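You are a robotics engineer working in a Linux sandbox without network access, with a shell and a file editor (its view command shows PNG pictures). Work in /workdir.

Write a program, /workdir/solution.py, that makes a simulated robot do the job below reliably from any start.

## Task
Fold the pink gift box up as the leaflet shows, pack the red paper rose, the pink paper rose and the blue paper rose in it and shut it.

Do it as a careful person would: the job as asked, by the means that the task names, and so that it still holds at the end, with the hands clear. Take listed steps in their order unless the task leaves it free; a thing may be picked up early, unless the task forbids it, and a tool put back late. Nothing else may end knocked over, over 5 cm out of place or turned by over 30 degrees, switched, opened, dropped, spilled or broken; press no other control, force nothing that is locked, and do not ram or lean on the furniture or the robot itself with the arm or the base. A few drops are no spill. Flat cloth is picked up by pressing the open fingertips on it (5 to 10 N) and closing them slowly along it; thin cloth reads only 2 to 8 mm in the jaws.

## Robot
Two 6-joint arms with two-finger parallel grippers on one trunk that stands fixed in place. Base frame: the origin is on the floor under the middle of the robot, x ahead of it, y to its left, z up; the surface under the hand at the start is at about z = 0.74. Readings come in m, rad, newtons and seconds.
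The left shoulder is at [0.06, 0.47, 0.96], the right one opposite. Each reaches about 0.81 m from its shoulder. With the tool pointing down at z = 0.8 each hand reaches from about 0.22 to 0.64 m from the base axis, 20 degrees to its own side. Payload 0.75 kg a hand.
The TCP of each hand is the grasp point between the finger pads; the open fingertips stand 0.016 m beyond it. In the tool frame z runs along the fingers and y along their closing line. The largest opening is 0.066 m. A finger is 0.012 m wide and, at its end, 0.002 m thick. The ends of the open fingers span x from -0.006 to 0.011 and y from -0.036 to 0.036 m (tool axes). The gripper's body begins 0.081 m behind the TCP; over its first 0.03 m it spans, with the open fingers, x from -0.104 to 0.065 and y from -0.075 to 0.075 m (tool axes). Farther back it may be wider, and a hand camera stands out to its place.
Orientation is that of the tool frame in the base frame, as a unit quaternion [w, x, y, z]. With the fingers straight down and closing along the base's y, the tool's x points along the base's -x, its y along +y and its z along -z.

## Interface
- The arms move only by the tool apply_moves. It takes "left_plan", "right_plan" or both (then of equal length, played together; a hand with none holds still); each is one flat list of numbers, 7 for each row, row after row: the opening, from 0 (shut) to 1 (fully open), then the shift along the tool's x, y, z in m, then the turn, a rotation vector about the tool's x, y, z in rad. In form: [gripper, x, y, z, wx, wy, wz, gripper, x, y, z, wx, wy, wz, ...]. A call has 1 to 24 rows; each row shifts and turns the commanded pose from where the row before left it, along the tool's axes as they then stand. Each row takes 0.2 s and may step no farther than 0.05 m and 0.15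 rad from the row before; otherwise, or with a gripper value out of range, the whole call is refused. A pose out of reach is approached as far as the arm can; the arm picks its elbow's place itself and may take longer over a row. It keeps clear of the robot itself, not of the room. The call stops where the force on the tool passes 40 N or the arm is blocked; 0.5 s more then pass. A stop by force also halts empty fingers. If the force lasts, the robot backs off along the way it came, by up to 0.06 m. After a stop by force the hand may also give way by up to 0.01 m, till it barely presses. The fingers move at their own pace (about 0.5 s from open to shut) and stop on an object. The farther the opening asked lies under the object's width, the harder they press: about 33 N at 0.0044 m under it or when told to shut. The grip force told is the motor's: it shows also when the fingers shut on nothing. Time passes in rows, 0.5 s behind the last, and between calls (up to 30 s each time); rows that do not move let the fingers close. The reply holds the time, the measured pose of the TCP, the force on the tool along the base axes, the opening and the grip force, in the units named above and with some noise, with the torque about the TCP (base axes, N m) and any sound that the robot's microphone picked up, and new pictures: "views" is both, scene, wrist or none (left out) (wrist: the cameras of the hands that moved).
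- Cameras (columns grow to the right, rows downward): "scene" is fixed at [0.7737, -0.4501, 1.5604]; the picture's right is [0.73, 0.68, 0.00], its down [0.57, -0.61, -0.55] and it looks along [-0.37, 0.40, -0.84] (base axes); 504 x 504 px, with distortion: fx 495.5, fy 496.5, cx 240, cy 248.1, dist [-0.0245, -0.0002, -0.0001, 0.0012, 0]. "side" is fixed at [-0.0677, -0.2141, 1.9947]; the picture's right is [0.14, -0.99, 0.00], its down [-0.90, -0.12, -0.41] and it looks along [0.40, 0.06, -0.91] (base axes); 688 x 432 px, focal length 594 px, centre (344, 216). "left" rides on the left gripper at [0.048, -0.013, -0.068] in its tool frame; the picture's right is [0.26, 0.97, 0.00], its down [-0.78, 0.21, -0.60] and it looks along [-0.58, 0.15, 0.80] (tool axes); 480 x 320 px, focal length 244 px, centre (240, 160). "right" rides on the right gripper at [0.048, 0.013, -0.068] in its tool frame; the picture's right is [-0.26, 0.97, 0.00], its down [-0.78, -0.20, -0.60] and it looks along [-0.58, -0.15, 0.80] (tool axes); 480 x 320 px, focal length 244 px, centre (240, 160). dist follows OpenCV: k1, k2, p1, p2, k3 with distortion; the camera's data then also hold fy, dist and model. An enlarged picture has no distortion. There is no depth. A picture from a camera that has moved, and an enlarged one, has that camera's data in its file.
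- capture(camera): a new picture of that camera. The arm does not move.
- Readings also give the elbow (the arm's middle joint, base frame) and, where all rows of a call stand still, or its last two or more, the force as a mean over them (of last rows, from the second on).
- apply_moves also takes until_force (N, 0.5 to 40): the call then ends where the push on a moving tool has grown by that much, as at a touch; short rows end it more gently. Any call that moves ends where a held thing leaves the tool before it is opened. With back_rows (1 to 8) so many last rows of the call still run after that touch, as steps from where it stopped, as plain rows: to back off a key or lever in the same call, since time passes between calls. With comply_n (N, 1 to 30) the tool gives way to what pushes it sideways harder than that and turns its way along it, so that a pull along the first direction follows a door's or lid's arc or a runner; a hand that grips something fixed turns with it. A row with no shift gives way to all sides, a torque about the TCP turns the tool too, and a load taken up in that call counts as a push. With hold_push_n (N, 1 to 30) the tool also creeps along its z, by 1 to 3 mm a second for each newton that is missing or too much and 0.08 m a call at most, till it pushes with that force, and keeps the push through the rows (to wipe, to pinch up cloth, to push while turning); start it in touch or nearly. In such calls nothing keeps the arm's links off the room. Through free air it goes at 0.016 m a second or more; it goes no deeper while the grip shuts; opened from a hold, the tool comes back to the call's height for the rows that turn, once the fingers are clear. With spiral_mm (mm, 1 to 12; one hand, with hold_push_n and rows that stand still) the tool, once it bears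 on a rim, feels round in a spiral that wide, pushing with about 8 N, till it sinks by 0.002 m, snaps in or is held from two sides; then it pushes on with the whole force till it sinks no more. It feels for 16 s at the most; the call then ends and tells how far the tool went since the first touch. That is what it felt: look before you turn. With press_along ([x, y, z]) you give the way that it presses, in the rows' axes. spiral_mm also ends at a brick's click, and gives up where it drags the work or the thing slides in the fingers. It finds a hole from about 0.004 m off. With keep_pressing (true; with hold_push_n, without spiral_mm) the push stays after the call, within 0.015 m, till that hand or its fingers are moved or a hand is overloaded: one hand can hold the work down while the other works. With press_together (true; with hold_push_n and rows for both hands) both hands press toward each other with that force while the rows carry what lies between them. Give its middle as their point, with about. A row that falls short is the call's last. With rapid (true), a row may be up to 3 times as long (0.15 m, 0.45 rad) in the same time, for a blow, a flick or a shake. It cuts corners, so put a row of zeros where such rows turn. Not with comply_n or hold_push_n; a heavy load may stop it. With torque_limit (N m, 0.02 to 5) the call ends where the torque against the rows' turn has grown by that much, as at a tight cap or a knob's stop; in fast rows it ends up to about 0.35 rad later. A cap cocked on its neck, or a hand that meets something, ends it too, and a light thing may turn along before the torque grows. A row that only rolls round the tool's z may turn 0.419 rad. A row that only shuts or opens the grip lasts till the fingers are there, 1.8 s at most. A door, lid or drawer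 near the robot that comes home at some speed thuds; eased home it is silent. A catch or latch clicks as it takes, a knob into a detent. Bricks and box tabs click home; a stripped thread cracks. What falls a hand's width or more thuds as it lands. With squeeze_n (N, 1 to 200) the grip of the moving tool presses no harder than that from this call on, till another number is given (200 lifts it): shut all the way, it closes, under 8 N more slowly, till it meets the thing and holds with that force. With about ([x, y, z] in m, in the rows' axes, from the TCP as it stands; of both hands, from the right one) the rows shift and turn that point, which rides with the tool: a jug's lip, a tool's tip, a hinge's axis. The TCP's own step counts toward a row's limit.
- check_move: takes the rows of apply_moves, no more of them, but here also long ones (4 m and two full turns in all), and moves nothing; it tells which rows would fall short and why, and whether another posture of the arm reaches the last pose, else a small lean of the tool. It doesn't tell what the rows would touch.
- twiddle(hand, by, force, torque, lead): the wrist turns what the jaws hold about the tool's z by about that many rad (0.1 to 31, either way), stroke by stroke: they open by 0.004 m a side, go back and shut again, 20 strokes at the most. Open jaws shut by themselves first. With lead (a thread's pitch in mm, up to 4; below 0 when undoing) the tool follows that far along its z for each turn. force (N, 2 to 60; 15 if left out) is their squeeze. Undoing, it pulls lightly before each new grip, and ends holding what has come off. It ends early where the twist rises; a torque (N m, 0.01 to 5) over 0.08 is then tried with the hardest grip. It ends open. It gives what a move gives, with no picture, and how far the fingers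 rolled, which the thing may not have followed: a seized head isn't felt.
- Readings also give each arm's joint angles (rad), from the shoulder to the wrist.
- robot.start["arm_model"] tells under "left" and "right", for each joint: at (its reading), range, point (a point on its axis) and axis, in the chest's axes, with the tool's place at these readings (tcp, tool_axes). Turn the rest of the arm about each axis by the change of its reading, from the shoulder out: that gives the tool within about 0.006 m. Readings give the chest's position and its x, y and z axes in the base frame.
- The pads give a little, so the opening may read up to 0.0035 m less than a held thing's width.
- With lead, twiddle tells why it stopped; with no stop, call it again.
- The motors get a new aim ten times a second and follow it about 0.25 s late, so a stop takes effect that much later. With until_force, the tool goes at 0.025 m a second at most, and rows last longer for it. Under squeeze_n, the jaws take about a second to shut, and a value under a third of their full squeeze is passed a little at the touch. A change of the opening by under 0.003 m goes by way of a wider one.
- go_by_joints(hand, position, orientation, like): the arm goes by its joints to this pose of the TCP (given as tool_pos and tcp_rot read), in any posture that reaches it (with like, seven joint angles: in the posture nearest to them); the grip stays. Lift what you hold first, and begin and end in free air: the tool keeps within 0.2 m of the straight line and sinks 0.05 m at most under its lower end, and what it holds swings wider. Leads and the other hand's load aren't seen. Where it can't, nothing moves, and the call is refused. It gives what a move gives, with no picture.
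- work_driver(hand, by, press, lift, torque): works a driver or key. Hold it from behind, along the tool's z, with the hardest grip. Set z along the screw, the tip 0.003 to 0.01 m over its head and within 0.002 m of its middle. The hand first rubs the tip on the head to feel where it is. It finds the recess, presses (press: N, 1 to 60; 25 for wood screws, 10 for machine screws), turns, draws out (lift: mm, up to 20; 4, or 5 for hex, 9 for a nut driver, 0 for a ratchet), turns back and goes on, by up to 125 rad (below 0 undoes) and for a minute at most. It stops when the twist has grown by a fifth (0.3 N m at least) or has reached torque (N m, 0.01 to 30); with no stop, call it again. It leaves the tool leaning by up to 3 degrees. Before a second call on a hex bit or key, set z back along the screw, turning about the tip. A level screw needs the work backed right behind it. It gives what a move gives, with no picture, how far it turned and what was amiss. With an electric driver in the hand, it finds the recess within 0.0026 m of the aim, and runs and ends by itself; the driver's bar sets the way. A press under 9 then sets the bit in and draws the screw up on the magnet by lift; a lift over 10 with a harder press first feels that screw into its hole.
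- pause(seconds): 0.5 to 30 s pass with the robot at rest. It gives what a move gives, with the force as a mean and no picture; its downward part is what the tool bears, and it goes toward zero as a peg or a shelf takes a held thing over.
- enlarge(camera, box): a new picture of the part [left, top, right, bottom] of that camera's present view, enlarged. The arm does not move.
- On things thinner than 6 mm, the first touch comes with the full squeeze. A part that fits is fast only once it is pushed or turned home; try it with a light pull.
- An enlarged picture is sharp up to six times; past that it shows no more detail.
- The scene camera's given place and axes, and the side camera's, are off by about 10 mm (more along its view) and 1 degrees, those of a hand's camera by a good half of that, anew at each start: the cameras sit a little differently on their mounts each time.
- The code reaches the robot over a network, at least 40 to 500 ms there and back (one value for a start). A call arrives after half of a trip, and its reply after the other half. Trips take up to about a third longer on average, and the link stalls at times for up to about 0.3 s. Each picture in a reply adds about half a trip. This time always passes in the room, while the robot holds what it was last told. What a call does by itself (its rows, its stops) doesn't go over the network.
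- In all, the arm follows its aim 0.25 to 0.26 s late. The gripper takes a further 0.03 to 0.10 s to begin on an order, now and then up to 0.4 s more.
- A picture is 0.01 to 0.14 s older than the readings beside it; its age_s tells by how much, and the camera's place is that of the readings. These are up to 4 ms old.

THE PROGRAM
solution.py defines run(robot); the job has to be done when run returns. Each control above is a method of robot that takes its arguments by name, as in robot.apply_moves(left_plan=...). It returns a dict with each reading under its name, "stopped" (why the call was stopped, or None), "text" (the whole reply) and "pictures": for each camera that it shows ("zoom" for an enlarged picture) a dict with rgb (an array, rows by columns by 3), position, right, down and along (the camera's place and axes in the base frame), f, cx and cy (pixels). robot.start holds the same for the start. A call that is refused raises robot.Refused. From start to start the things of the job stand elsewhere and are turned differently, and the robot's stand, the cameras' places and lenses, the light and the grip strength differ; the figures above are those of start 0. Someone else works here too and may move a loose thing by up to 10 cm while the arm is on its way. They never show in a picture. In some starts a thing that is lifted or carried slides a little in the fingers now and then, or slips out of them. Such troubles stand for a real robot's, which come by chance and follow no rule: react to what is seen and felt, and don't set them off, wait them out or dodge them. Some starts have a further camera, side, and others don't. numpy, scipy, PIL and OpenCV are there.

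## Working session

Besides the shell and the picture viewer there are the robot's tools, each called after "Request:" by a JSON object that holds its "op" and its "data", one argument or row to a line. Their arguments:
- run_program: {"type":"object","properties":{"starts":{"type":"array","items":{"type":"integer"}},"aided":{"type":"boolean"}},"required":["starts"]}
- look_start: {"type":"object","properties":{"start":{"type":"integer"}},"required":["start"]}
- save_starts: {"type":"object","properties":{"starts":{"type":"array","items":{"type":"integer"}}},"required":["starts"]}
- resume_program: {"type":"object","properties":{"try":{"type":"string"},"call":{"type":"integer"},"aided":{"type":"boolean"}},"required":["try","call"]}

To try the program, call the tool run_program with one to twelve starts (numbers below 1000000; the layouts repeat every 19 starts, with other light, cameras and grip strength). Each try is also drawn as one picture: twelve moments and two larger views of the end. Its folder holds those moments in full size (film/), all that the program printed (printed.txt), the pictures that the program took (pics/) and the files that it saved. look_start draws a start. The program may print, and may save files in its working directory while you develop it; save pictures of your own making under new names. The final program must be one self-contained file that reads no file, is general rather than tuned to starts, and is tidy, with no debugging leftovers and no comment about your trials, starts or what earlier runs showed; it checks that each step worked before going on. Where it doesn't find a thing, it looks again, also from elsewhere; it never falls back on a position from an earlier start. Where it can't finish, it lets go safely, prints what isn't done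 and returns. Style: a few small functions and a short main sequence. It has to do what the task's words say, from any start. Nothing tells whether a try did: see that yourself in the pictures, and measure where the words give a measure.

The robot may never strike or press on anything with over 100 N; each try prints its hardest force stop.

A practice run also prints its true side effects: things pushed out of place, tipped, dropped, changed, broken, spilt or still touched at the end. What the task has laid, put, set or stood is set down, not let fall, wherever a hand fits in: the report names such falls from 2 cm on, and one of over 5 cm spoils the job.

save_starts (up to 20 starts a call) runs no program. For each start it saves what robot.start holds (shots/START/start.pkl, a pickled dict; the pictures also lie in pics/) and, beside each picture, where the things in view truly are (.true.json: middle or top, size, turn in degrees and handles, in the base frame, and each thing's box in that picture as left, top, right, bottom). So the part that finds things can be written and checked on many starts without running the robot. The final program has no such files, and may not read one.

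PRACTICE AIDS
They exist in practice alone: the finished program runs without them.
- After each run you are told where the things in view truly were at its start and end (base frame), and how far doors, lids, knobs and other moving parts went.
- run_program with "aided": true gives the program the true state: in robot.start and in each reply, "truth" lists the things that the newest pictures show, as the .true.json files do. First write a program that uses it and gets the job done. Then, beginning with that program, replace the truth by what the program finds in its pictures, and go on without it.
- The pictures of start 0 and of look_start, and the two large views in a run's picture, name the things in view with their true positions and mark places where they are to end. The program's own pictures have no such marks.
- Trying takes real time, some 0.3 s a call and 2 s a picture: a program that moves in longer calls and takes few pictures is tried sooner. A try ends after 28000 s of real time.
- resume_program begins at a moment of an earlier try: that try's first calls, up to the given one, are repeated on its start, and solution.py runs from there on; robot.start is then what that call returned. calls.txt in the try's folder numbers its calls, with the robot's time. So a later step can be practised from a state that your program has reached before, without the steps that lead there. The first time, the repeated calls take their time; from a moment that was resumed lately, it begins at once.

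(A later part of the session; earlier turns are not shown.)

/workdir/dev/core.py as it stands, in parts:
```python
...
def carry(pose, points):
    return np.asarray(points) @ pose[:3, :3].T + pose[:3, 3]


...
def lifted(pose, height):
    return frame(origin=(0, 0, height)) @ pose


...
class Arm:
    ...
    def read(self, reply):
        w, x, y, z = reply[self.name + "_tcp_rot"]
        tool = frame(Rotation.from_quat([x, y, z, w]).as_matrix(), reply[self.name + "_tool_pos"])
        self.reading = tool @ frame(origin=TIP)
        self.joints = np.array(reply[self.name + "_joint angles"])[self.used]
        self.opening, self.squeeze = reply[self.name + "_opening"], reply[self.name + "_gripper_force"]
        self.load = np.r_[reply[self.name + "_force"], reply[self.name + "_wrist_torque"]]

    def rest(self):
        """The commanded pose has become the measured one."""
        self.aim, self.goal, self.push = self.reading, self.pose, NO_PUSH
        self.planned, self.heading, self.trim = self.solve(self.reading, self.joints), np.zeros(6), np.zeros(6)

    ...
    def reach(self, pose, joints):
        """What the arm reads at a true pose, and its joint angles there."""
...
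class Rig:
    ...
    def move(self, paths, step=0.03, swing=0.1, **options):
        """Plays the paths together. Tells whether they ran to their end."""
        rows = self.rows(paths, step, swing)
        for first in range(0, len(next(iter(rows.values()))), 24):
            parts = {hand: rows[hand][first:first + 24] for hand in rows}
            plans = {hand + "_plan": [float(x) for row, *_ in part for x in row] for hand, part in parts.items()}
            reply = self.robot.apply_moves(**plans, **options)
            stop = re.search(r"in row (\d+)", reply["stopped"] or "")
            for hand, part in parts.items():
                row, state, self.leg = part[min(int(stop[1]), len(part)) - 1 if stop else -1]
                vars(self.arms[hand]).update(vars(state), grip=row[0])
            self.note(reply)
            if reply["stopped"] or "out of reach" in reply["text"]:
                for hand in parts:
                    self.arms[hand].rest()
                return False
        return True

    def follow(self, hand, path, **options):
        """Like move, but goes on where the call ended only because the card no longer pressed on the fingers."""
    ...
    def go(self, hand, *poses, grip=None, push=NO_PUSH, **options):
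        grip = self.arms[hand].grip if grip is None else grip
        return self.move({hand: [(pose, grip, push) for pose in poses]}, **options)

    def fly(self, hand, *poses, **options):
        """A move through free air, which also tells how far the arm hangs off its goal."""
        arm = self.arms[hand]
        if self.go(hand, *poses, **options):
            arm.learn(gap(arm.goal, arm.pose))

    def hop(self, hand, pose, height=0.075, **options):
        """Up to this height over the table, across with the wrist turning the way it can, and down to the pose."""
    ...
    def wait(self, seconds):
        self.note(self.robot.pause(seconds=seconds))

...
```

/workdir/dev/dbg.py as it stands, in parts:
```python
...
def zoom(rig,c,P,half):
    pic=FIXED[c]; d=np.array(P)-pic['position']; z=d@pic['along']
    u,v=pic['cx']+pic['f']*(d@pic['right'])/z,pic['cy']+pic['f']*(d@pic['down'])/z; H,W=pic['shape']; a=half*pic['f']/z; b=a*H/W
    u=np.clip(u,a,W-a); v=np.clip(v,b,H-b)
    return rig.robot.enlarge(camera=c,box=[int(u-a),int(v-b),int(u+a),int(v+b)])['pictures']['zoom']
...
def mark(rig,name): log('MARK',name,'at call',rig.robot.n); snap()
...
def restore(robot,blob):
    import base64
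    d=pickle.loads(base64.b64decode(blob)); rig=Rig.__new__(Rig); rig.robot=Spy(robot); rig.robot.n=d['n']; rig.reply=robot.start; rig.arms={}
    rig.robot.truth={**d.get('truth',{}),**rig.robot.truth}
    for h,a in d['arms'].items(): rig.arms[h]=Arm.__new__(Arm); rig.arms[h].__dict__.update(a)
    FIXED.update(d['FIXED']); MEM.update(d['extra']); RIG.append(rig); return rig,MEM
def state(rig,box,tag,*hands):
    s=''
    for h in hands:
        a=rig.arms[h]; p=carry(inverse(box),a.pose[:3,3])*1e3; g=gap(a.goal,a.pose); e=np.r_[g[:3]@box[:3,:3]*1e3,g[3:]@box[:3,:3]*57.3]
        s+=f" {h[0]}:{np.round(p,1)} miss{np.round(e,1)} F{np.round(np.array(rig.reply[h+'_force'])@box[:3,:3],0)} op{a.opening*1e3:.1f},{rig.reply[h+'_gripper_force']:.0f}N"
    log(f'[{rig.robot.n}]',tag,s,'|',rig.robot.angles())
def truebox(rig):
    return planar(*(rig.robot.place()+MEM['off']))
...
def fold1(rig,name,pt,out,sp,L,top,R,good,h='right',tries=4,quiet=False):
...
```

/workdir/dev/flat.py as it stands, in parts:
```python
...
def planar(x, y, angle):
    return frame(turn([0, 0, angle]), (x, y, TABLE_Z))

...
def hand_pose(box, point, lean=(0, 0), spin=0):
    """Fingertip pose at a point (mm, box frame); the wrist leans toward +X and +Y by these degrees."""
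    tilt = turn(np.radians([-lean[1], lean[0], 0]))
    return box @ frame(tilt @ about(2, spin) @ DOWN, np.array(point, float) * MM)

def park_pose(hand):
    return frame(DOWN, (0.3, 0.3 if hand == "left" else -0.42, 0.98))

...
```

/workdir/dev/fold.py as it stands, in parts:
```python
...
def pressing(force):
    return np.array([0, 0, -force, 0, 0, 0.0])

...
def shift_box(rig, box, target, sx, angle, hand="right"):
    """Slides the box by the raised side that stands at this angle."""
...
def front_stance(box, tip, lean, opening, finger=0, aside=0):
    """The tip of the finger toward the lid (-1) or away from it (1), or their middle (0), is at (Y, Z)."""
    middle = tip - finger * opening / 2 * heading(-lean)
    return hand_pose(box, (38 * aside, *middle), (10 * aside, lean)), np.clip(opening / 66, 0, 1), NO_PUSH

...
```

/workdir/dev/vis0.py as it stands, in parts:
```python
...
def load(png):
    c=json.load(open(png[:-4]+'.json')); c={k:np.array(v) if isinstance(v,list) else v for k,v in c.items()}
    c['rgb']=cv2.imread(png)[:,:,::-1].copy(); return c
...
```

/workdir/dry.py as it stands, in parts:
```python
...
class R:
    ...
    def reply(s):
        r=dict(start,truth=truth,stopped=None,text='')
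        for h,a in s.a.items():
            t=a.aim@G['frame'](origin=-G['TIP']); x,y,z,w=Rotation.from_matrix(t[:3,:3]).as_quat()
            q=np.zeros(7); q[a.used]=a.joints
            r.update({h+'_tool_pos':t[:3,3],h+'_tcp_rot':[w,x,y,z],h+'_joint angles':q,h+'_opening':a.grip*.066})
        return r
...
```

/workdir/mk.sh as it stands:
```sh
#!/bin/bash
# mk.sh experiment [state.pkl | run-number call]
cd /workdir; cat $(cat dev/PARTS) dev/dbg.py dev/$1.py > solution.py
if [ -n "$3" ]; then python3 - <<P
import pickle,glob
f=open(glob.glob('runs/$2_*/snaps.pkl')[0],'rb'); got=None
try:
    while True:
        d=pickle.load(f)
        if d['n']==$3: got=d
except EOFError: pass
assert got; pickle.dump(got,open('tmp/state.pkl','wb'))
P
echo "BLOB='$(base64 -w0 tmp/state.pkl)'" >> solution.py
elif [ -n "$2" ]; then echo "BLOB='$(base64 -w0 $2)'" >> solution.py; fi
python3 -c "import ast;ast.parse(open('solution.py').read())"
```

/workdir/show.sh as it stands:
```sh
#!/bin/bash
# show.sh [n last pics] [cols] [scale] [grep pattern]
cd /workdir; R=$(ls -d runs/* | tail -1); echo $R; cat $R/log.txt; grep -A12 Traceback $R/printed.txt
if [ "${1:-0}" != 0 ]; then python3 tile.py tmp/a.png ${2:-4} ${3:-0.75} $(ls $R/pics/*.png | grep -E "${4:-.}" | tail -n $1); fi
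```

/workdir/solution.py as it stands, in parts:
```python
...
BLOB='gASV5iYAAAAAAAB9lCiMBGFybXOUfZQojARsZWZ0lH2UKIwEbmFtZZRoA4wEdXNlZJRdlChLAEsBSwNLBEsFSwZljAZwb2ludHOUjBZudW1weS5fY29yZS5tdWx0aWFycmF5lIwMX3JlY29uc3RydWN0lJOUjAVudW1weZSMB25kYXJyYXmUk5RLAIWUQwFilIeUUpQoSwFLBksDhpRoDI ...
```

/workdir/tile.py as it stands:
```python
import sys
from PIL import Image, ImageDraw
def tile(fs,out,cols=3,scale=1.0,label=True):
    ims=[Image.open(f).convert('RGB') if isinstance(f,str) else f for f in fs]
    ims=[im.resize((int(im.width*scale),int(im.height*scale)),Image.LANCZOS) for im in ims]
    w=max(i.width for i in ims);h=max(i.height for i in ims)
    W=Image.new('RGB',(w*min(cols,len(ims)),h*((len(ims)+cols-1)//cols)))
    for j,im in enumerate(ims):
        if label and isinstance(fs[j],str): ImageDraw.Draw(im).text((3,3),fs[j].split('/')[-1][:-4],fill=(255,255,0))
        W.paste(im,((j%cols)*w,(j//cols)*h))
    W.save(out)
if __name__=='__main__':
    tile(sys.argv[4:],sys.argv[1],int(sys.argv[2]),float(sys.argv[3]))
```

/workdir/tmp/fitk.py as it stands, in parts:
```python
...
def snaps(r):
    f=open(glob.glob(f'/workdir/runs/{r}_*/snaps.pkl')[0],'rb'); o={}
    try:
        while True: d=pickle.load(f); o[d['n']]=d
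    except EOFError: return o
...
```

```bash
cd /workdir; ./show.sh 3 3 1 | sed 's/Ls=.*RB=[0-9.]*//' | cut -c1-230
```

```text
runs/047_start1
[281] scoop  l:[  7.4 134.5  23.6] miss[ 7.4  9.8 -5.9  0.8  0.4  0.7] F[-3. 10.  3.] op27.0,3N |  fw=7.4 wt=20.2 iw=16.0 box=[0.328, -0.044, 0.741],179.0,0
[282] pinch  l:[  2.3 134.7  23.6] miss[ 2.3 -0.2 -1.5 -0.1 -0.3  0.5] F[ 5. -4. -2.] op3.4,10N |  fw=6.9 wt=24.7 iw=30.6 box=[0.326, -0.042, 0.741],-180.0,0
[283] bend  l:[  1.6 121.5  17.8] miss[ 1.6  4.5 -7.   0.9  0.7  0.7] F[-4.  8.  8.] op2.6,8N |  wt=18.6 iw=94.5 box=[0.326, -0.042, 0.741],-180.0,0
[284] bent  l:[  1.7 121.4  17.6] miss[ 1.7  4.3 -7.2  1.1  0.6  0.6] F[-2.  7.  8.] op2.6,8N |  wt=18.0 iw=95.9 box=[0.326, -0.042, 0.741],-180.0,0
[285] 40  l:[  1.3 115.   47.5] miss[  1.3   4.8 -10.7   1.    0.3   0.4] F[-0.  4. -5.] op2.6,8N |  fw=35.8 wt=12.8 iw=51.5 box=[0.326, -0.042, 0.742],-179.0,0
[286] 80  l:[ 1.7 87.8 66.5] miss[ 1.7  7.4 -8.6  1.3  0.5  0.5] F[-6. 11. -3.] op2.6,8N |  fw=73.1 wt=7.1 iw=22.4 bw=0.9 box=[0.326, -0.041, 0.742],-179.0,1
[289] off  l:[ -0.3 108.3 103.8] miss[-0.3  3.  -9.4  0.7  0.2  0.1] F[ 1. -1. -4.] op30.4,0N |  fw=39.8 wt=8.3 iw=41.6 box=[0.326, -0.042, 0.741],-179.0,0
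MARK up at call 289
[293] wall 90  l:[37.  75.2 49.9] miss[-0.8  3.2 -1.6  0.4  0.4 -0.4] F[-4.  6.  3.] op47.2,0N |  fw=82.2 wt=16.0 iw=71.2 box=[0.326, -0.041, 0.741],-179.0,0
[294] slope 195  l:[37.7 64.1 40.8] miss[-0.2  1.7  0.2  0.2 -0.1 -0.1] F[-5.  7.  4.] op36.9,2N |  fw=88.7 wt=17.9 iw=85.2 box=[0.326, -0.041, 0.741],-179.0,0
[295] slope 232  l:[37.9 67.5 27.4] miss[ 0.   1.5  0.4  0.2 -0.2 -0.1] F[-4.  6.  5.] op27.5,1N |  fw=89.9 wt=22.6 iw=113.8 box=[0.326, -0.041, 0.741],-179.0,0
[296] closing  l:[37.9 71.7 25.9] miss[ 0.2 -0.   1.5 -0.1 -0.2 -0.5] F[ 4. -4.  2.] op17.6,8N |  fw=90.5 wt=22.3 iw=130.0 box=[0.326, -0.041, 0.741],-179.0,0
[297] closed  l:[37.8 74.4 26. ] miss[ 0.1 -1.3  1.8 -0.5 -0.6 -0.6] F[ 7. -8.  2.] op12.0,17N |  fw=90.6 wt=37.8 iw=127.7 box=[0.326, -0.041, 0.741],-179.0,0
MARK closed at call 298
[302] press 0  r:[-50.1  73.7  49.1] miss[ 0.1  1.6  3.1  0.2 -0.1 -0.1] F[2. 1. 6.] op0.1,26N |  fw=90.6 wt=44.6 iw=125.5 bw=-0.9 box=[0.326, -0.042, 0.744],-179.0,2
[303] press 10  r:[-50.   74.3  48.9] miss[ 0.2  2.2  2.9  0.5 -0.   0.1] F[ 1.  2. 10.] op0.1,26N |  fw=90.6 wt=46.4 iw=124.7 bw=-0.9 box=[0.326, -0.042, 0.744],-179.0,2
[304] press 18  r:[-50.   74.   48.7] miss[ 0.2  1.9  2.7  0.3 -0.3  0. ] F[ 1.  0. 14.] op0.1,25N |  fw=90.6 wt=47.7 iw=124.3 bw=-0.9 box=[0.326, -0.042, 0.744],-179.0,2
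[305] press 26  r:[-50.   73.4  48.3] miss[ 0.2  1.3  2.3  0.3 -0.1 -0.1] F[ 1.  1. 21.] op0.1,26N |  fw=90.6 wt=50.6 iw=123.1 bw=-0.9 box=[0.325, -0.042, 0.744],-179.0,2
[308] open  l:[36.3 76.7 23. ] miss[-0.9  1.  -2.6 -0.  -0.  -0.2] F[ 3. -5. -1.] op39.5,1N |  fw=84.2 wt=36.9 iw=100.9 box=[0.325, -0.034, 0.741],-178.0,0
[309] done  l:[35.3 77.5 77.6] miss[-1.9  1.8 -8.1  0.5  0.5 -0.3] F[ 1. -1. -4.] op39.5,0N |  fw=62.7 wt=29.5 iw=83.4 bw=3.1 box=[0.327, -0.039, 0.759],-179.0,7
MARK front at call 310
```

```bash
cd /workdir; cat > dev/e18.py <<'E'
def run(robot):
    rig,ex=restore(robot,BLOB)
    box=truebox(rig)
    def st(t):
        state(rig,box,t,'right' if 'press' in t else 'left')
    def closing(opening, height, force=0):
        return *front_stance(box, np.array([78+(max(0,9-opening))/-2, height]), 3, opening, 1, 1)[:2], pressing(force)
    rig.follow("left", [closing(*p) for p in ((24, 22), (22, 19), (18, 17))]); st('closing')
    rig.follow("left", [closing(*p) for p in ((12, 16), (6, 15))]); st('closed')
    rig.follow("left", [closing(0,14,4)]); st('shut')
    rig.wait(4); st('dwell'); mark(rig,'dwell')
    rig.follow("left", [closing(7,14,6)]); st('light')
    def at(height):
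        return hand_pose(box, (-50, 70, height), (-12, -15), -90)
    rig.go("right", hand_pose(box, (0, -30, 70), (0, -30), -90), hand_pose(box, (-50, -10, 70), (-12, -15), -90))
    rig.fly("right", at(70))
    rig.fly("right", at(55))
    for force in (0, 10, 18, 26):
        rig.go("right", at(45), push=pressing(force)); st(f'press {force}')
    zoom(rig,'scene',carry(box,[0,.07,.05]),0.14)
    rig.go("right", at(48), at(70), hand_pose(box, (-50, -40, 80), (-12, -15), -90))
    pose = rig.arms["left"].pose
    rig.go("left", pose, grip=0.6); st('open')
    rig.go("left", lifted(pose, 0.06)); st('done')
    zoom(rig,'scene',carry(box,[0,.07,.05]),0.14)
E
./mk.sh e18 047 295; python3 dry.py 1 2>&1 | tail -3
```

```text
dry ok
```

Request:
{"op": "resume_program", "data": {
  "try": "047_start1",
  "call": 295,
  "aided": true
}}

```text
start 1: the program ran to its end; ended at 590 s after 17 calls; force stops 0; side effects: gift front is still touched; gift inner is still touched; picture: runs/048_start1/film.png
truly, at the start (base frame, m): pink gift box middle [0.354, -0.061, 0.741], turned 171.0 degrees; paper rose middle [0.533, 0.154, 0.753], turned -14.0 degrees; pink gift box inside top [0.354, -0.063, 0.743], turned 171.0 degrees; paper rose middle [0.345, 0.172, 0.754], turned 61.0 degrees; paper rose middle [0.631, 0.075, 0.754], turned 99.0 degrees; glue applicator middle [0.52, 0.275, 0.804], turned -90.0 degrees; fringed pompom middle [0.39, 0.3, 0.751], turned 90.0 degrees; pink gift box inner wall middle [0.378, 0.084, 0.741], turned to 0.0 degrees (shut 90.0, open 0.0); pink gift box wall top middle [0.374, 0.06, 0.741], turned to 0.0 degrees (shut 90.0, open 0.0); pink gift box back wall middle [0.338, -0.158, 0.741], turned to -0.0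 degrees (shut 90.0, open 0.0); pink gift box right back ear middle [0.247, -0.143, 0.741], turned to 0.0 degrees (shut 90.0, open 0.0); pink gift box front wall middle [0.37, 0.036, 0.741], turned to -0.0 degrees (shut 90.0, open 0.0); pink gift box right front ear middle [0.278, 0.052, 0.741], turned to -0.0 degrees (shut 90.0, open 0.0); pink gift box right side middle [0.262, -0.047, 0.741], turned to -0.0 degrees (shut 90.0, open 0.0); pink gift box left back ear middle [0.43, -0.173, 0.741], turned to 0.0 degrees (shut 90.0, open 0.0); pink gift box lid middle [0.324, -0.25, 0.741], turned to 0.0 degrees (shut 90.0, open 0.0)
truly, at the end (base frame, m): pink gift box middle [0.327, -0.027, 0.772], turned -179.0 degrees; paper rose middle [0.533, 0.154, 0.753], turned -14.0 degrees; pink gift box inside top [0.327, -0.029, 0.773], turned -179.0 degrees; paper rose middle [0.441, 0.219, 0.754], turned 61.0 degrees; paper rose middle [0.631, 0.075, 0.754], turned 99.0 degrees; pink gift box left front ear middle [0.369, 0.044, 0.806], turned to 88.6 degrees (shut 90.0, open 0.0); pink gift box inner wall middle [0.324, 0.029, 0.82], turned to 84.9 degrees (shut 90.0, open 0.0); pink gift box wall top middle [0.323, 0.049, 0.829], turned to 42.3 degrees (shut 90.0, open 0.0); pink gift box front wall middle [0.324, 0.05, 0.805], turned to 77.6 degrees (shut 90.0, open 0.0); pink gift box right back ear middle [0.282, -0.105, 0.779], turned to 86.8 degrees (shut 90.0, open 0.0); pink gift box left side middle [0.398, -0.029, 0.795], turned to 88.8 degrees (shut 90.0, open 0.0); pink gift box right side middle [0.256, -0.032, 0.791], turned to 91.9 degrees (shut 90.0, open 0.0); pink gift box right front ear middle [0.281, 0.042, 0.802], turned to 89.2 degrees (shut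 90.0, open 0.0); pink gift box back wall middle [0.329, -0.124, 0.757], turned to 2.5 degrees (shut 90.0, open 0.0); pink gift box left back ear middle [0.376, -0.103, 0.783], turned to 86.9 degrees (shut 90.0, open 0.0); pink gift box right lid wing middle [0.249, -0.221, 0.747], turned to 0.1 degrees (shut 90.0, open 0.0)
truly, parts that move: pink gift box inner wall turns from 90 (shut) to 0 (open) degrees: 0 at the start, 0 to 129.5 on the way, 84.9 at the end; pink gift box wall top turns from 90 (shut) to 0 (open) degrees: 0 at the start, 0 to 69.2 on the way, 42.3 at the end; pink gift box back wall turns from 90 (shut) to 0 (open) degrees: -0 at the start, -0.9 to 2.5 on the way, 2.5 at the end; pink gift box right back ear turns from 90 (shut) to 0 (open) degrees: 0 at the start, 0 to 87 on the way, 86.8 at the end; pink gift box front wall turns from 90 (shut) to 0 (open) degrees: -0 at the start, -0.2 to 90.7 on the way, 77.6 at the end; pink gift box right front ear turns from 90 (shut) to 0 (open) degrees: -0 at the start, -0 to 90.1 on the way, 89.2 at the end; pink gift box right side turns from 90 (shut) to 0 (open) degrees: -0 at the start, -0 to 92.1 on the way, 91.9 at the end; pink gift box left back ear turns from 90 (shut) to 0 (open) degrees: 0 at the start, 0 to 87.1 on the way, 86.9 at the end
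```

```bash
cd /workdir; ./show.sh 2 2 1 | sed 's/Ls=.*RB=[0-9.]*//' | cut -c1-230
```

```text
runs/048_start1
[296] closing  l:[38.7 68.8 21.8] miss[ 0.7 -0.2  4.3 -0.3 -0.5 -0.3] F[ 1. -1.  6.] op18.0,11N |  fw=90.6 wt=26.3 iw=129.5 box=[0.326, -0.042, 0.741],-179.0,0
[297] closed  l:[38.7 71.3 20.6] miss[ 0.7 -2.2  5.4 -0.7 -0.5 -0.5] F[ 4. -6.  5.] op12.0,28N |  fw=90.7 wt=39.2 iw=128.8 box=[0.327, -0.042, 0.741],-179.0,0
[298] shut  l:[38.8 72.3 19.8] miss[ 0.8 -1.2  5.8 -0.5 -0.5 -0.5] F[-1.  2.  9.] op10.5,22N |  fw=90.7 wt=46.9 iw=125.9 box=[0.327, -0.042, 0.741],-179.0,0
[299] dwell  l:[38.6 73.4 18.6] miss[ 0.6 -0.1  4.6 -0.2 -0.3 -0.3] F[-1.  1. 10.] op8.5,29N |  fw=90.6 wt=57.9 iw=121.3 box=[0.327, -0.041, 0.741],-179.0,0
MARK dwell at call 299
[300] light  l:[38.7 73.2 18.5] miss[ 0.7 -0.3  4.4 -0.3 -0.3 -0.3] F[-1.  1. 10.] op9.1,9N |  fw=90.6 wt=58.3 iw=120.2 box=[0.327, -0.041, 0.741],-179.0,0
[304] press 0  r:[-49.9  70.9  48. ] miss[ 0.1  0.9  3.   0.4 -0.2 -0.1] F[ 1. -0.  5.] op0.1,26N |  fw=90.6 wt=60.4 iw=119.0 bw=-0.9 box=[0.326, -0.042, 0.743],-180.0,1
[305] press 10  r:[-49.9  71.4  47.7] miss[ 0.1  1.4  2.7  0.6 -0.1 -0.1] F[-0. -1. 10.] op0.1,26N |  fw=90.6 wt=60.7 iw=118.7 bw=-0.9 box=[0.326, -0.042, 0.744],-180.0,2
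[306] press 18  r:[-49.9  71.4  47.6] miss[ 0.1  1.4  2.6  0.6 -0.1 -0.1] F[ 2.  2. 14.] op0.1,26N |  fw=90.5 wt=61.9 iw=117.6 bw=-0.9 box=[0.326, -0.042, 0.744],-180.0,2
[307] press 26  r:[-50.2  70.8  47.3] miss[-0.2  0.8  2.3  0.6  0.  -0.1] F[-0. -0. 19.] op0.1,26N |  fw=90.1 wt=67.9 iw=112.0 bw=-0.9 box=[0.326, -0.042, 0.743],-180.0,1
[310] open  l:[37.2 73.3 15.3] miss[-1.  -0.1 -1.9 -0.2  0.1  0. ] F[ 6. -8. -2.] op39.9,0N |  fw=85.7 wt=49.3 iw=95.9 box=[0.326, -0.035, 0.742],-179.0,0
[311] done  l:[36.8 74.5 71.1] miss[-1.4  1.2 -6.   0.5  0.5 -0.1] F[ 4. -6. -2.] op39.3,1N |  fw=77.7 wt=42.3 iw=85.0 bw=2.5 box=[0.327, -0.027, 0.771],-179.0,9
```

```bash
cd /workdir; python3 - <<'E'
s=open('dev/e18.py').read()
a=s.index("    rig.follow(\"left\", [closing(*p) for p in ((24"); b=s.index("    rig.follow(\"left\", [closing(7")
s=s[:a]+s[b:]
s=s.replace("closing(7,14,6)","closing(7.7,17,4)")
s=s.replace("""    for force in (0, 10, 18, 26):
        rig.go("right", at(45), push=pressing(force)); st(f'press {force}')
""","""    rig.go("right", at(47))
    for force in (18, 26, 31, 36, 40, 44):
        rig.go("right", at(45), push=pressing(force)); rig.wait(1.5); st(f'press {force}')
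        if rig.arms['right'].load[2]>31: break
    rig.wait(3); st('press on'); st('left')
""")
open('dev/e18.py','w').write(s)
E
./mk.sh e18 048 299; python3 dry.py 1 2>&1 | tail -3
```

```text
dry ok
```

Request:
{"op": "resume_program", "data": {
  "try": "048_start1",
  "call": 299,
  "aided": true
}}

```text
start 1: the program ran to its end; ended at 608 s after 23 calls; force stops 0; side effects: none; picture: runs/049_start1/film.png
truly, at the start (base frame, m): pink gift box middle [0.354, -0.061, 0.741], turned 171.0 degrees; paper rose middle [0.533, 0.154, 0.753], turned -14.0 degrees; pink gift box inside top [0.354, -0.063, 0.743], turned 171.0 degrees; paper rose middle [0.345, 0.172, 0.754], turned 61.0 degrees; paper rose middle [0.631, 0.075, 0.754], turned 99.0 degrees; glue applicator middle [0.52, 0.275, 0.804], turned -90.0 degrees; fringed pompom middle [0.39, 0.3, 0.751], turned 90.0 degrees; pink gift box inner wall middle [0.378, 0.084, 0.741], turned to 0.0 degrees (shut 90.0, open 0.0); pink gift box wall top middle [0.374, 0.06, 0.741], turned to 0.0 degrees (shut 90.0, open 0.0); pink gift box back wall middle [0.338, -0.158, 0.741], turned to -0.0 degrees (shut 90.0, open 0.0); pink gift box right back ear middle [0.247, -0.143, 0.741], turned to 0.0 degrees (shut 90.0, open 0.0); pink gift box front wall middle [0.37, 0.036, 0.741], turned to -0.0 degrees (shut 90.0, open 0.0); pink gift box right front ear middle [0.278, 0.052, 0.741], turned to -0.0 degrees (shut 90.0, open 0.0); pink gift box right side middle [0.262, -0.047, 0.741], turned to -0.0 degrees (shut 90.0, open 0.0); pink gift box left back ear middle [0.43, -0.173, 0.741], turned to 0.0 degrees (shut 90.0, open 0.0); pink gift box lid middle [0.324, -0.25,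 0.741], turned to 0.0 degrees (shut 90.0, open 0.0)
truly, at the end (base frame, m): pink gift box middle [0.327, -0.042, 0.741], turned -178.0 degrees; paper rose middle [0.533, 0.154, 0.753], turned -14.0 degrees; pink gift box inside top [0.327, -0.043, 0.743], turned -178.0 degrees; paper rose middle [0.441, 0.219, 0.754], turned 61.0 degrees; paper rose middle [0.631, 0.075, 0.754], turned 99.0 degrees; pink gift box right back ear middle [0.282, -0.117, 0.762], turned to 86.9 degrees (shut 90.0, open 0.0); pink gift box wall top middle [0.325, 0.032, 0.785], turned to 89.6 degrees (shut 90.0, open 0.0); pink gift box right side middle [0.256, -0.044, 0.763], turned to 91.5 degrees (shut 90.0, open 0.0); pink gift box front wall middle [0.324, 0.035, 0.763], turned to 89.3 degrees (shut 90.0, open 0.0); pink gift box inner wall middle [0.325, 0.028, 0.763], turned to 89.5 degrees (shut 90.0, open 0.0); pink gift box back wall middle [0.329, -0.14, 0.742], turned to 0.0 degrees (shut 90.0, open 0.0); pink gift box left side middle [0.398, -0.039, 0.763], turned to 89.4 degrees (shut 90.0, open 0.0); pink gift box left back ear middle [0.376, -0.115, 0.763], turned to 87.0 degrees (shut 90.0, open 0.0); pink gift box right lid wing middle [0.249, -0.238, 0.742], turned to 0.1 degrees (shut 90.0, open 0.0); pink gift box lid middle [0.332, -0.233, 0.742], turned to -0.0 degrees (shut 90.0, open 0.0); pink gift box left lid wing middle [0.415, -0.233, 0.742], turned to 0.1 degrees (shut 90.0, open 0.0)
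truly, parts that move: pink gift box inner wall turns from 90 (shut) to 0 (open) degrees: 0 at the start, 0 to 129.5 on the way, 89.5 at the end; pink gift box wall top turns from 90 (shut) to 0 (open) degrees: 0 at the start, 0 to 91.5 on the way, 89.6 at the end; pink gift box back wall turns from 90 (shut) to 0 (open) degrees: -0 at the start, -0.8 to 0.1 on the way, 0 at the end; pink gift box right back ear turns from 90 (shut) to 0 (open) degrees: 0 at the start, 0 to 87 on the way, 86.9 at the end; pink gift box front wall turns from 90 (shut) to 0 (open) degrees: -0 at the start, -0 to 90.7 on the way, 89.3 at the end; pink gift box right front ear turns from 90 (shut) to 0 (open) degrees: -0 at the start, -0 to -0 on the way, -0 at the end; pink gift box right side turns from 90 (shut) to 0 (open) degrees: -0 at the start, -0 to 91.9 on the way, 91.5 at the end; pink gift box left back ear turns from 90 (shut) to 0 (open) degrees: 0 at the start, 0 to 87 on the way, 87 at the end
```

```bash
cd /workdir; ./show.sh 2 2 1 | sed 's/Ls=.*RB=[0-9.]*//' | cut -c1-230
```

```text
runs/049_start1
[300] light  l:[37.1 73.6 18.8] miss[-0.9  0.1  1.6  0.  -0.1 -0.4] F[ 2. -2.  1.] op9.4,7N |  fw=90.6 wt=57.9 iw=120.2 box=[0.326, -0.041, 0.741],-179.0,0
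[306] press 18  r:[-49.7  71.   47.7] miss[ 0.3  1.   2.7  0.4 -0.3 -0.3] F[-1. -2. 15.] op0.1,26N |  fw=90.6 wt=60.8 iw=118.6 bw=-0.8 box=[0.325, -0.042, 0.743],-179.0,1
[308] press 26  r:[-49.8  70.7  47. ] miss[ 0.2  0.7  2.   0.4 -0.3 -0.3] F[ 0.  2. 23.] op0.1,26N |  fw=90.0 wt=69.1 iw=110.9 bw=-0.8 box=[0.325, -0.042, 0.743],-179.0,1
   call 310 SOUND ['heard: click, click']
[310] press 31  r:[-49.6  70.   45.9] miss[ 0.4 -0.   0.9  0.3 -0.  -0.3] F[-0. -2. 25.] op0.1,26N |  fw=89.6 wt=81.3 iw=99.2 box=[0.325, -0.042, 0.742],-179.0,0
[312] press 36  r:[-49.7  69.8  45.7] miss[ 0.3 -0.2  0.7  0.2 -0.1 -0.3] F[ 0. -1. 28.] op0.1,26N |  fw=89.6 wt=83.2 iw=97.3 box=[0.325, -0.042, 0.742],-179.0,0
   call 313 ["right hand out of reach, approached as far as the arm can: row 1 (row 1: the arm would meet the robot's body; short by 0.006 m and 0.017 rad)"]
[314] press 40  r:[-49.6  69.7  45.4] miss[ 0.  -0.1 -0.2 -0.  -0.  -0. ] F[ 0.  1. 28.] op0.1,26N |  fw=89.6 wt=86.0 iw=94.6 box=[0.325, -0.042, 0.742],-179.0,0
   call 315 ["right hand out of reach, approached as far as the arm can: row 1 (row 1: the arm would meet the robot's body; short by 0.012 m and 0.035 rad)"]
[316] press 44  r:[-49.8  69.8  44.8] miss[ 0.  -0.1 -0.3  0.   0.   0. ] F[-0.  0. 29.] op0.1,26N |  fw=89.6 wt=88.9 iw=91.7 box=[0.325, -0.041, 0.742],-179.0,0
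[317] press on  r:[-49.9  69.7  44.6] miss[-0.1 -0.1 -0.5  0.   0.  -0. ] F[-0. -0. 28.] op0.1,26N |  fw=89.6 wt=91.3 iw=89.3 box=[0.325, -0.041, 0.742],-179.0,0
[317] left  l:[36.  74.3 17.3] miss[-2.   0.8  0.1  0.1 -0.1 -0.5] F[ 1.  0. -0.] op9.2,7N | 
[320] open  l:[34.6 75.8 15.7] miss[-1.5  1.4 -1.5  0.3  0.1 -0.3] F[ 5. -5. -2.] op39.4,0N |  fw=89.3 wt=89.6 iw=89.5 box=[0.327, -0.042, 0.741],-178.0,0
[321] done  l:[34.1 76.4 70.5] miss[-2.   2.1 -6.6  0.5  0.3 -0.6] F[ 1. -1. -3.] op39.4,0N |  fw=89.3 wt=89.6 iw=89.5 box=[0.327, -0.042, 0.741],-178.0,0
```

```bash
cd /workdir
cat > dev/e19.py <<'E'
def run(robot):
    rig,ex=restore(robot,BLOB)
    rig.hop('left',park_pose('left'))
    shift_box(rig,truebox(rig),planar(.355,-.035,0),1,89); state(rig,truebox(rig),'shift'); mark(rig,'shifted')
    fold1(rig,'left lid wing',(68,-203),0,90,34.4,160,38,90,'right',5,True); mark(rig,'w1')
    fold1(rig,'right lid wing',(-68,-203),180,90,34.4,160,38,90,'right',5,True); mark(rig,'w2')
    fold1(rig,'lid flap',(0,-262.7),-90,90,34.2,170,40,96,'right',5,True); mark(rig,'flap')
    zoom(rig,'scene',carry(truebox(rig),[0,-.1,.02]),0.25)
E
./mk.sh e19 049 321; python3 dry.py 1 2>&1 | tail -3
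```

```text
dry ok
```

Request:
{"op": "resume_program", "data": {
  "try": "049_start1",
  "call": 321,
  "aided": true
}}

```text
start 1: the program crashed; ended at 626 s after 10 calls; force stops 1, the hardest at 40 N; side effects: none; picture: runs/050_start1/film.png
truly, at the start (base frame, m): pink gift box middle [0.354, -0.061, 0.741], turned 171.0 degrees; paper rose middle [0.533, 0.154, 0.753], turned -14.0 degrees; pink gift box inside top [0.354, -0.063, 0.743], turned 171.0 degrees; paper rose middle [0.345, 0.172, 0.754], turned 61.0 degrees; paper rose middle [0.631, 0.075, 0.754], turned 99.0 degrees; glue applicator middle [0.52, 0.275, 0.804], turned -90.0 degrees; fringed pompom middle [0.39, 0.3, 0.751], turned 90.0 degrees; pink gift box inner wall middle [0.378, 0.084, 0.741], turned to 0.0 degrees (shut 90.0, open 0.0); pink gift box wall top middle [0.374, 0.06, 0.741], turned to 0.0 degrees (shut 90.0, open 0.0); pink gift box back wall middle [0.338, -0.158, 0.741], turned to -0.0 degrees (shut 90.0, open 0.0); pink gift box right back ear middle [0.247, -0.143, 0.741], turned to 0.0 degrees (shut 90.0, open 0.0); pink gift box front wall middle [0.37, 0.036, 0.741], turned to -0.0 degrees (shut 90.0, open 0.0); pink gift box right front ear middle [0.278, 0.052, 0.741], turned to -0.0 degrees (shut 90.0, open 0.0); pink gift box right side middle [0.262, -0.047, 0.741], turned to -0.0 degrees (shut 90.0, open 0.0); pink gift box left back ear middle [0.43, -0.173, 0.741], turned to 0.0 degrees (shut 90.0, open 0.0); pink gift box lid middle [0.324, -0.25, 0.741], turned to 0.0 degrees (shut 90.0, open 0.0)
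truly, at the end (base frame, m): pink gift box middle [0.418, 0.034, 0.741], turned -129.0 degrees; paper rose middle [0.533, 0.154, 0.753], turned -14.0 degrees; pink gift box inside top [0.419, 0.033, 0.743], turned -129.0 degrees; paper rose middle [0.441, 0.219, 0.754], turned 61.0 degrees; paper rose middle [0.631, 0.075, 0.754], turned 99.0 degrees; pink gift box right back ear middle [0.446, -0.05, 0.763], turned to 86.8 degrees (shut 90.0, open 0.0); pink gift box right side middle [0.373, -0.022, 0.763], turned to 89.0 degrees (shut 90.0, open 0.0); pink gift box back wall middle [0.495, -0.027, 0.742], turned to 0.3 degrees (shut 90.0, open 0.0); pink gift box left back ear middle [0.506, 0.024, 0.763], turned to 86.8 degrees (shut 90.0, open 0.0); pink gift box wall top middle [0.36, 0.08, 0.785], turned to 89.5 degrees (shut 90.0, open 0.0); pink gift box inner wall middle [0.363, 0.077, 0.763], turned to 89.5 degrees (shut 90.0, open 0.0); pink gift box front wall middle [0.358, 0.082, 0.763], turned to 89.3 degrees (shut 90.0, open 0.0); pink gift box left side middle [0.463, 0.09, 0.763], turned to 89.4 degrees (shut 90.0, open 0.0); pink gift box right lid wing middle [0.517, -0.152, 0.742], turned to 0.8 degrees (shut 90.0, open 0.0); pink gift box lid middle [0.567, -0.085, 0.742], turned to -0.2 degrees (shut 90.0, open 0.0); pink gift box left lid wing middle [0.621, -0.022, 0.742], turned to 0.1 degrees (shut 90.0, open 0.0)
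truly, parts that move: pink gift box inner wall turns from 90 (shut) to 0 (open) degrees: 0 at the start, 0 to 129.5 on the way, 89.5 at the end; pink gift box wall top turns from 90 (shut) to 0 (open) degrees: 0 at the start, 0 to 91.5 on the way, 89.5 at the end; pink gift box back wall turns from 90 (shut) to 0 (open) degrees: -0 at the start, -0.8 to 0.6 on the way, 0.3 at the end; pink gift box right back ear turns from 90 (shut) to 0 (open) degrees: 0 at the start, 0 to 87 on the way, 86.8 at the end; pink gift box front wall turns from 90 (shut) to 0 (open) degrees: -0 at the start, -0 to 90.7 on the way, 89.3 at the end; pink gift box right front ear turns from 90 (shut) to 0 (open) degrees: -0 at the start, -0 to -0 on the way, -0 at the end; pink gift box right side turns from 90 (shut) to 0 (open) degrees: -0 at the start, -0 to 91.9 on the way, 89 at the end; pink gift box left back ear turns from 90 (shut) to 0 (open) degrees: 0 at the start, 0 to 87 on the way, 86.8 at the end
Traceback (most recent call last):
  File "solution.py", line 804, in run
    fold1(rig,'left lid wing',(68,-203),0,90,34.4,160,38,90,'right',5,True); mark(rig,'w1')
    ~~~~~^^^^^^^^^^^^^^^^^^^^^^^^^^^^^^^^^^^^^^^^^^^^^^^^^^^^^^^^^^^^^^^^^^
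  File "solution.py", line 799, in fold1
    fold_pass(rig,h,hinge_frame(truebox(rig),pt,out),sp,L,a0,top,R,st)
    ~~~~~~~~~^^^^^^^^^^^^^^^^^^^^^^^^^^^^^^^^^^^^^^^^^^^^^^^^^^^^^^^^^
  File "solution.py", line 557, in fold_pass
    rig.hop(hand, stance(seated, 66, lift=50)[0], grip=1)
    ~~~~~~~^^^^^^^^^^^^^^^^^^^^^^^^^^^^^^^^^^^^^^^^^^^^^^
  File "solution.py", line 272, in hop
    joints = arm.reach(end, arm.planned * [1, 1, 1, 0, 1, 0])[1]
             ~~~~~~~~~^^^^^^^^^^^^^^^^^^^^^^^^^^^^^^^^^^^^^^^
  File "solution.py", line 178, in reach
    raise Failed(f"the {self.name} arm does not reach {np.round(pose[:3, 3], 3)}")
<run_path>.Failed: the right arm does not reach [ 0.627 -0.039  0.815]
```

```bash
cd /workdir; ./show.sh 1 1 1.3 | cut -c1-200
```

```text
runs/050_start1
   call 328 STOPPED stopped in row 2 (right hand): the force on the tool passed its limit at 40 N (the readings are from after the stop); the commanded pose is now the measured one
[331] shift  | Ls=89.4 Rs=89.0 LF=89.5 LB=86.8 RB=86.8 fw=89.3 wt=89.5 iw=89.5 Rw=0.8 box=[0.418, 0.034, 0.741],-129.0,0
MARK shifted at call 331
Traceback (most recent call last):
  File "solution.py", line 804, in run
    fold1(rig,'left lid wing',(68,-203),0,90,34.4,160,38,90,'right',5,True); mark(rig,'w1')
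    ~~~~~^^^^^^^^^^^^^^^^^^^^^^^^^^^^^^^^^^^^^^^^^^^^^^^^^^^^^^^^^^^^^^^^^^
  File "solution.py", line 799, in fold1
    fold_pass(rig,h,hinge_frame(truebox(rig),pt,out),sp,L,a0,top,R,st)
    ~~~~~~~~~^^^^^^^^^^^^^^^^^^^^^^^^^^^^^^^^^^^^^^^^^^^^^^^^^^^^^^^^^
  File "solution.py", line 557, in fold_pass
    rig.hop(hand, stance(seated, 66, lift=50)[0], grip=1)ls: cannot access 'runs/050_start1/pics/*.png': No such file or directory
Traceback (most recent call last):
  File "/workdir/tile.py", line 13, in <module>
    tile(sys.argv[4:],sys.argv[1],int(sys.argv[2]),float(sys.argv[3]))
    ~~~~^^^^^^^^^^^^^^^^^^^^^^^^^^^^^^^^^^^^^^^^^^^^^^^^^^^^^^^^^^^^^^
  File "/workdir/tile.py", line 6, in tile
    w=max(i.width for i in ims);h=max(i.height for i in ims)
ValueError: max() iterable argument is empty
```

```bash
cd /workdir; tail -11 runs/050_start1/calls.txt; ls runs/050_start1/film; python3 - <<'E'
import pickle,numpy as np
np.set_printoptions(precision=3,suppress=True)
f=open('runs/050_start1/snaps.pkl','rb')
try:
    while True:
        d=pickle.load(f); a=d['arms']['right']; t=d['truth']['']
        print(d['n'],a['reading'][:3,3],a['goal'][:3,3],a['reading'][:3,:3][:,1:].T.ravel(),round(a['opening'],4),a['load'][:3],t['centre'],t['yaw'],t['tilt'])
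except EOFError: pass
E
```

```text
321 607.6 s apply_moves
322 610.6 s apply_moves
323 611.5 s apply_moves
324 616.9 s apply_moves
325 619.6 s apply_moves
326 620.4 s apply_moves
327 621.2 s apply_moves
328 622.4 s apply_moves
329 624.0 s apply_moves
330 625.3 s apply_moves
331 626.3 s apply_moves
00_564s.png
01_564s.png
02_595s.png
03_595s.png
04_595s.png
05_595s.png
06_626s.png
07_626s.png
08_626s.png
09_626s.png
10_626s.png
11_626s.png
321 [ 0.269 -0.105  0.787] [ 0.282 -0.084  0.82 ] [ 0.988 -0.004  0.155  0.154  0.158 -0.975] 0.0001 [ 1.4  3.7 -1.9] [0.327, -0.042, 0.741] -178.0 0
322 [ 0.269 -0.105  0.787] [ 0.282 -0.084  0.82 ] [ 0.988 -0.004  0.155  0.154  0.158 -0.975] 0.0001 [ 2.6  4.  -2.2] [0.327, -0.042, 0.741] -178.0 0
323 [ 0.269 -0.105  0.787] [ 0.282 -0.084  0.82 ] [ 0.988 -0.004  0.157  0.155  0.159 -0.975] 0.0001 [ 2.9  3.5 -3. ] [0.327, -0.042, 0.741] -178.0 0
324 [ 0.351 -0.084  0.785] [ 0.37  -0.068  0.816] [-0.638  0.77  -0.002 -0.017 -0.017 -1.   ] 0.0296 [-7.8 -4.7  9.9] [0.374, -0.004, 0.741] -140.0 0
325 [ 0.385 -0.078  0.786] [ 0.388 -0.077  0.784] [-0.997 -0.015  0.073 -0.071 -0.104 -0.992] 0.0291 [-9.2 -7.5 14.8] [0.393, 0.015, 0.741] -127.0 0
326 [ 0.407 -0.068  0.793] [ 0.411 -0.068  0.791] [-0.999 -0.022  0.027 -0.027 -0.03  -0.999] 0.0301 [-1.5 -2.  -1.6] [0.398, 0.018, 0.741] -126.0 0
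327 [ 0.407 -0.064  0.785] [ 0.411 -0.064  0.784] [-1.    -0.025  0.003 -0.003  0.008 -1.   ] 0.0306 [-1.  -5.7 28.2] [0.398, 0.018, 0.741] -126.0 0
328 [ 0.403 -0.054  0.785] [ 0.407 -0.054  0.784] [-1.    -0.02   0.003 -0.003  0.014 -1.   ] 0.0001 [3.4 2.7 2.2] [0.407, 0.028, 0.742] -128.0 0
329 [ 0.417 -0.043  0.785] [ 0.427 -0.055  0.766] [-1.    -0.007  0.014 -0.014  0.008 -1.   ] 0.0001 [-10.7  -7.1  20.7] [0.423, 0.039, 0.741] -129.0 0
330 [ 0.426 -0.045  0.785] [ 0.427 -0.055  0.764] [-1.     0.003  0.003 -0.003  0.02  -1.   ] 0.0304 [-4.9 -4.9 19.2] [0.422, 0.039, 0.741] -129.0 0
331 [ 0.421 -0.057  0.812] [ 0.427 -0.055  0.819] [-0.999  0.007  0.032 -0.033 -0.024 -0.999] 0.03 [ 0.8  2.8 -3.4] [0.418, 0.034, 0.741] -129.0 0
331 [ 0.421 -0.057  0.812] [ 0.427 -0.055  0.819] [-0.999  0.007  0.032 -0.033 -0.024 -0.999] 0.03 [ 0.8  2.8 -3.4] [0.418, 0.034, 0.741] -129.0 0
```

```bash
cd /workdir; python3 - <<'E'
s=open('dev/core.py').read()
s=s.replace('''            stop = re.search(r"in row (\\d+)", reply["stopped"] or "")
''','''            short = re.search(r"out of reach.*?row (\\d+)", reply["text"])
            stop = re.search(r"in row (\\d+)", reply["stopped"] or "") or short
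''')
s=s.replace('''            if reply["stopped"] or "out of reach" in reply["text"]:
                for hand in parts:
                    self.arms[hand].rest()
                return False
''','''            for hand in parts if reply["stopped"] else ():
                self.arms[hand].rest()
            if reply["stopped"] or short:
                return False
''')
open('dev/core.py','w').write(s)
E
sed -i "s/    rig.hop('left',park_pose('left'))/    rig.hop('left',park_pose('left')); rig.fly('right',lifted(rig.arms['right'].goal,.05))/" dev/e19.py;  ./mk.sh e19 049 321; python3 dry.py 1 2>&1 | tail -3
```

```text
dry ok
```

Request:
{"op": "resume_program", "data": {
  "try": "049_start1",
  "call": 321,
  "aided": true
}}

```text
start 1: the program ran to its end; ended at 886 s after 123 calls; force stops 0; side effects: none; picture: runs/051_start1/film.png
truly, at the start (base frame, m): pink gift box middle [0.354, -0.061, 0.741], turned 171.0 degrees; paper rose middle [0.533, 0.154, 0.753], turned -14.0 degrees; pink gift box inside top [0.354, -0.063, 0.743], turned 171.0 degrees; paper rose middle [0.345, 0.172, 0.754], turned 61.0 degrees; paper rose middle [0.631, 0.075, 0.754], turned 99.0 degrees; glue applicator middle [0.52, 0.275, 0.804], turned -90.0 degrees; fringed pompom middle [0.39, 0.3, 0.751], turned 90.0 degrees; pink gift box inner wall middle [0.378, 0.084, 0.741], turned to 0.0 degrees (shut 90.0, open 0.0); pink gift box wall top middle [0.374, 0.06, 0.741], turned to 0.0 degrees (shut 90.0, open 0.0); pink gift box back wall middle [0.338, -0.158, 0.741], turned to -0.0 degrees (shut 90.0, open 0.0); pink gift box right back ear middle [0.247, -0.143, 0.741], turned to 0.0 degrees (shut 90.0, open 0.0); pink gift box front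 wall middle [0.37, 0.036, 0.741], turned to -0.0 degrees (shut 90.0, open 0.0); pink gift box right front ear middle [0.278, 0.052, 0.741], turned to -0.0 degrees (shut 90.0, open 0.0); pink gift box right side middle [0.262, -0.047, 0.741], turned to -0.0 degrees (shut 90.0, open 0.0); pink gift box left back ear middle [0.43, -0.173, 0.741], turned to 0.0 degrees (shut 90.0, open 0.0); pink gift box lid middle [0.324, -0.25, 0.741], turned to 0.0 degrees (shut 90.0, open 0.0)
truly, at the end (base frame, m): pink gift box middle [0.333, 0.011, 0.742], turned 174.0 degrees; paper rose middle [0.533, 0.154, 0.753], turned -14.0 degrees; pink gift box inside top [0.333, 0.01, 0.743], turned 174.0 degrees; paper rose middle [0.441, 0.219, 0.754], turned 61.0 degrees; paper rose middle [0.631, 0.075, 0.754], turned 99.0 degrees; pink gift box lid flap middle [0.305, -0.249, 0.759], turned to 92.5 degrees (shut 90.0, open 0.0); pink gift box lid middle [0.313, -0.179, 0.741], turned to 0.0 degrees (shut 90.0, open 0.0); pink gift box left lid wing middle [0.378, -0.189, 0.758], turned to 95.0 degrees (shut 90.0, open 0.0); pink gift box right lid wing middle [0.229, -0.173, 0.742], turned to 0.2 degrees (shut 90.0, open 0.0); pink gift box back wall middle [0.323, -0.086, 0.742], turned to -0.0 degrees (shut 90.0, open 0.0); pink gift box left back ear middle [0.372, -0.068, 0.763], turned to 86.5 degrees (shut 90.0, open 0.0); pink gift box right back ear middle [0.279, -0.058, 0.762], turned to 86.4 degrees (shut 90.0, open 0.0); fringed pompom middle [0.39, 0.3, 0.751], turned 90.0 degrees; pink gift box left side middle [0.404, 0.004, 0.763], turned to 89.2 degrees (shut 90.0, open 0.0); pink gift box right side middle [0.262, 0.019, 0.763], turned to 91.4 degrees (shut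 90.0, open 0.0); glue applicator middle [0.52, 0.275, 0.804], turned -90.0 degrees
truly, parts that move: pink gift box inner wall turns from 90 (shut) to 0 (open) degrees: 0 at the start, 0 to 89.7 on the way, 89.7 at the end; pink gift box wall top turns from 90 (shut) to 0 (open) degrees: 0 at the start, 0 to 89.6 on the way, 89.4 at the end; pink gift box back wall turns from 90 (shut) to 0 (open) degrees: -0 at the start, -0.4 to -0 on the way, -0 at the end; pink gift box right back ear turns from 90 (shut) to 0 (open) degrees: 0 at the start, 0 to 86.9 on the way, 86.4 at the end; pink gift box front wall turns from 90 (shut) to 0 (open) degrees: -0 at the start, -0 to 89.3 on the way, 89.3 at the end; pink gift box right front ear turns from 90 (shut) to 0 (open) degrees: -0 at the start, -0 to -0 on the way, -0 at the end; pink gift box right side turns from 90 (shut) to 0 (open) degrees: -0 at the start, -0 to 91.5 on the way, 91.4 at the end; pink gift box left back ear turns from 90 (shut) to 0 (open) degrees: 0 at the start, 0 to 87 on the way, 86.5 at the end
```

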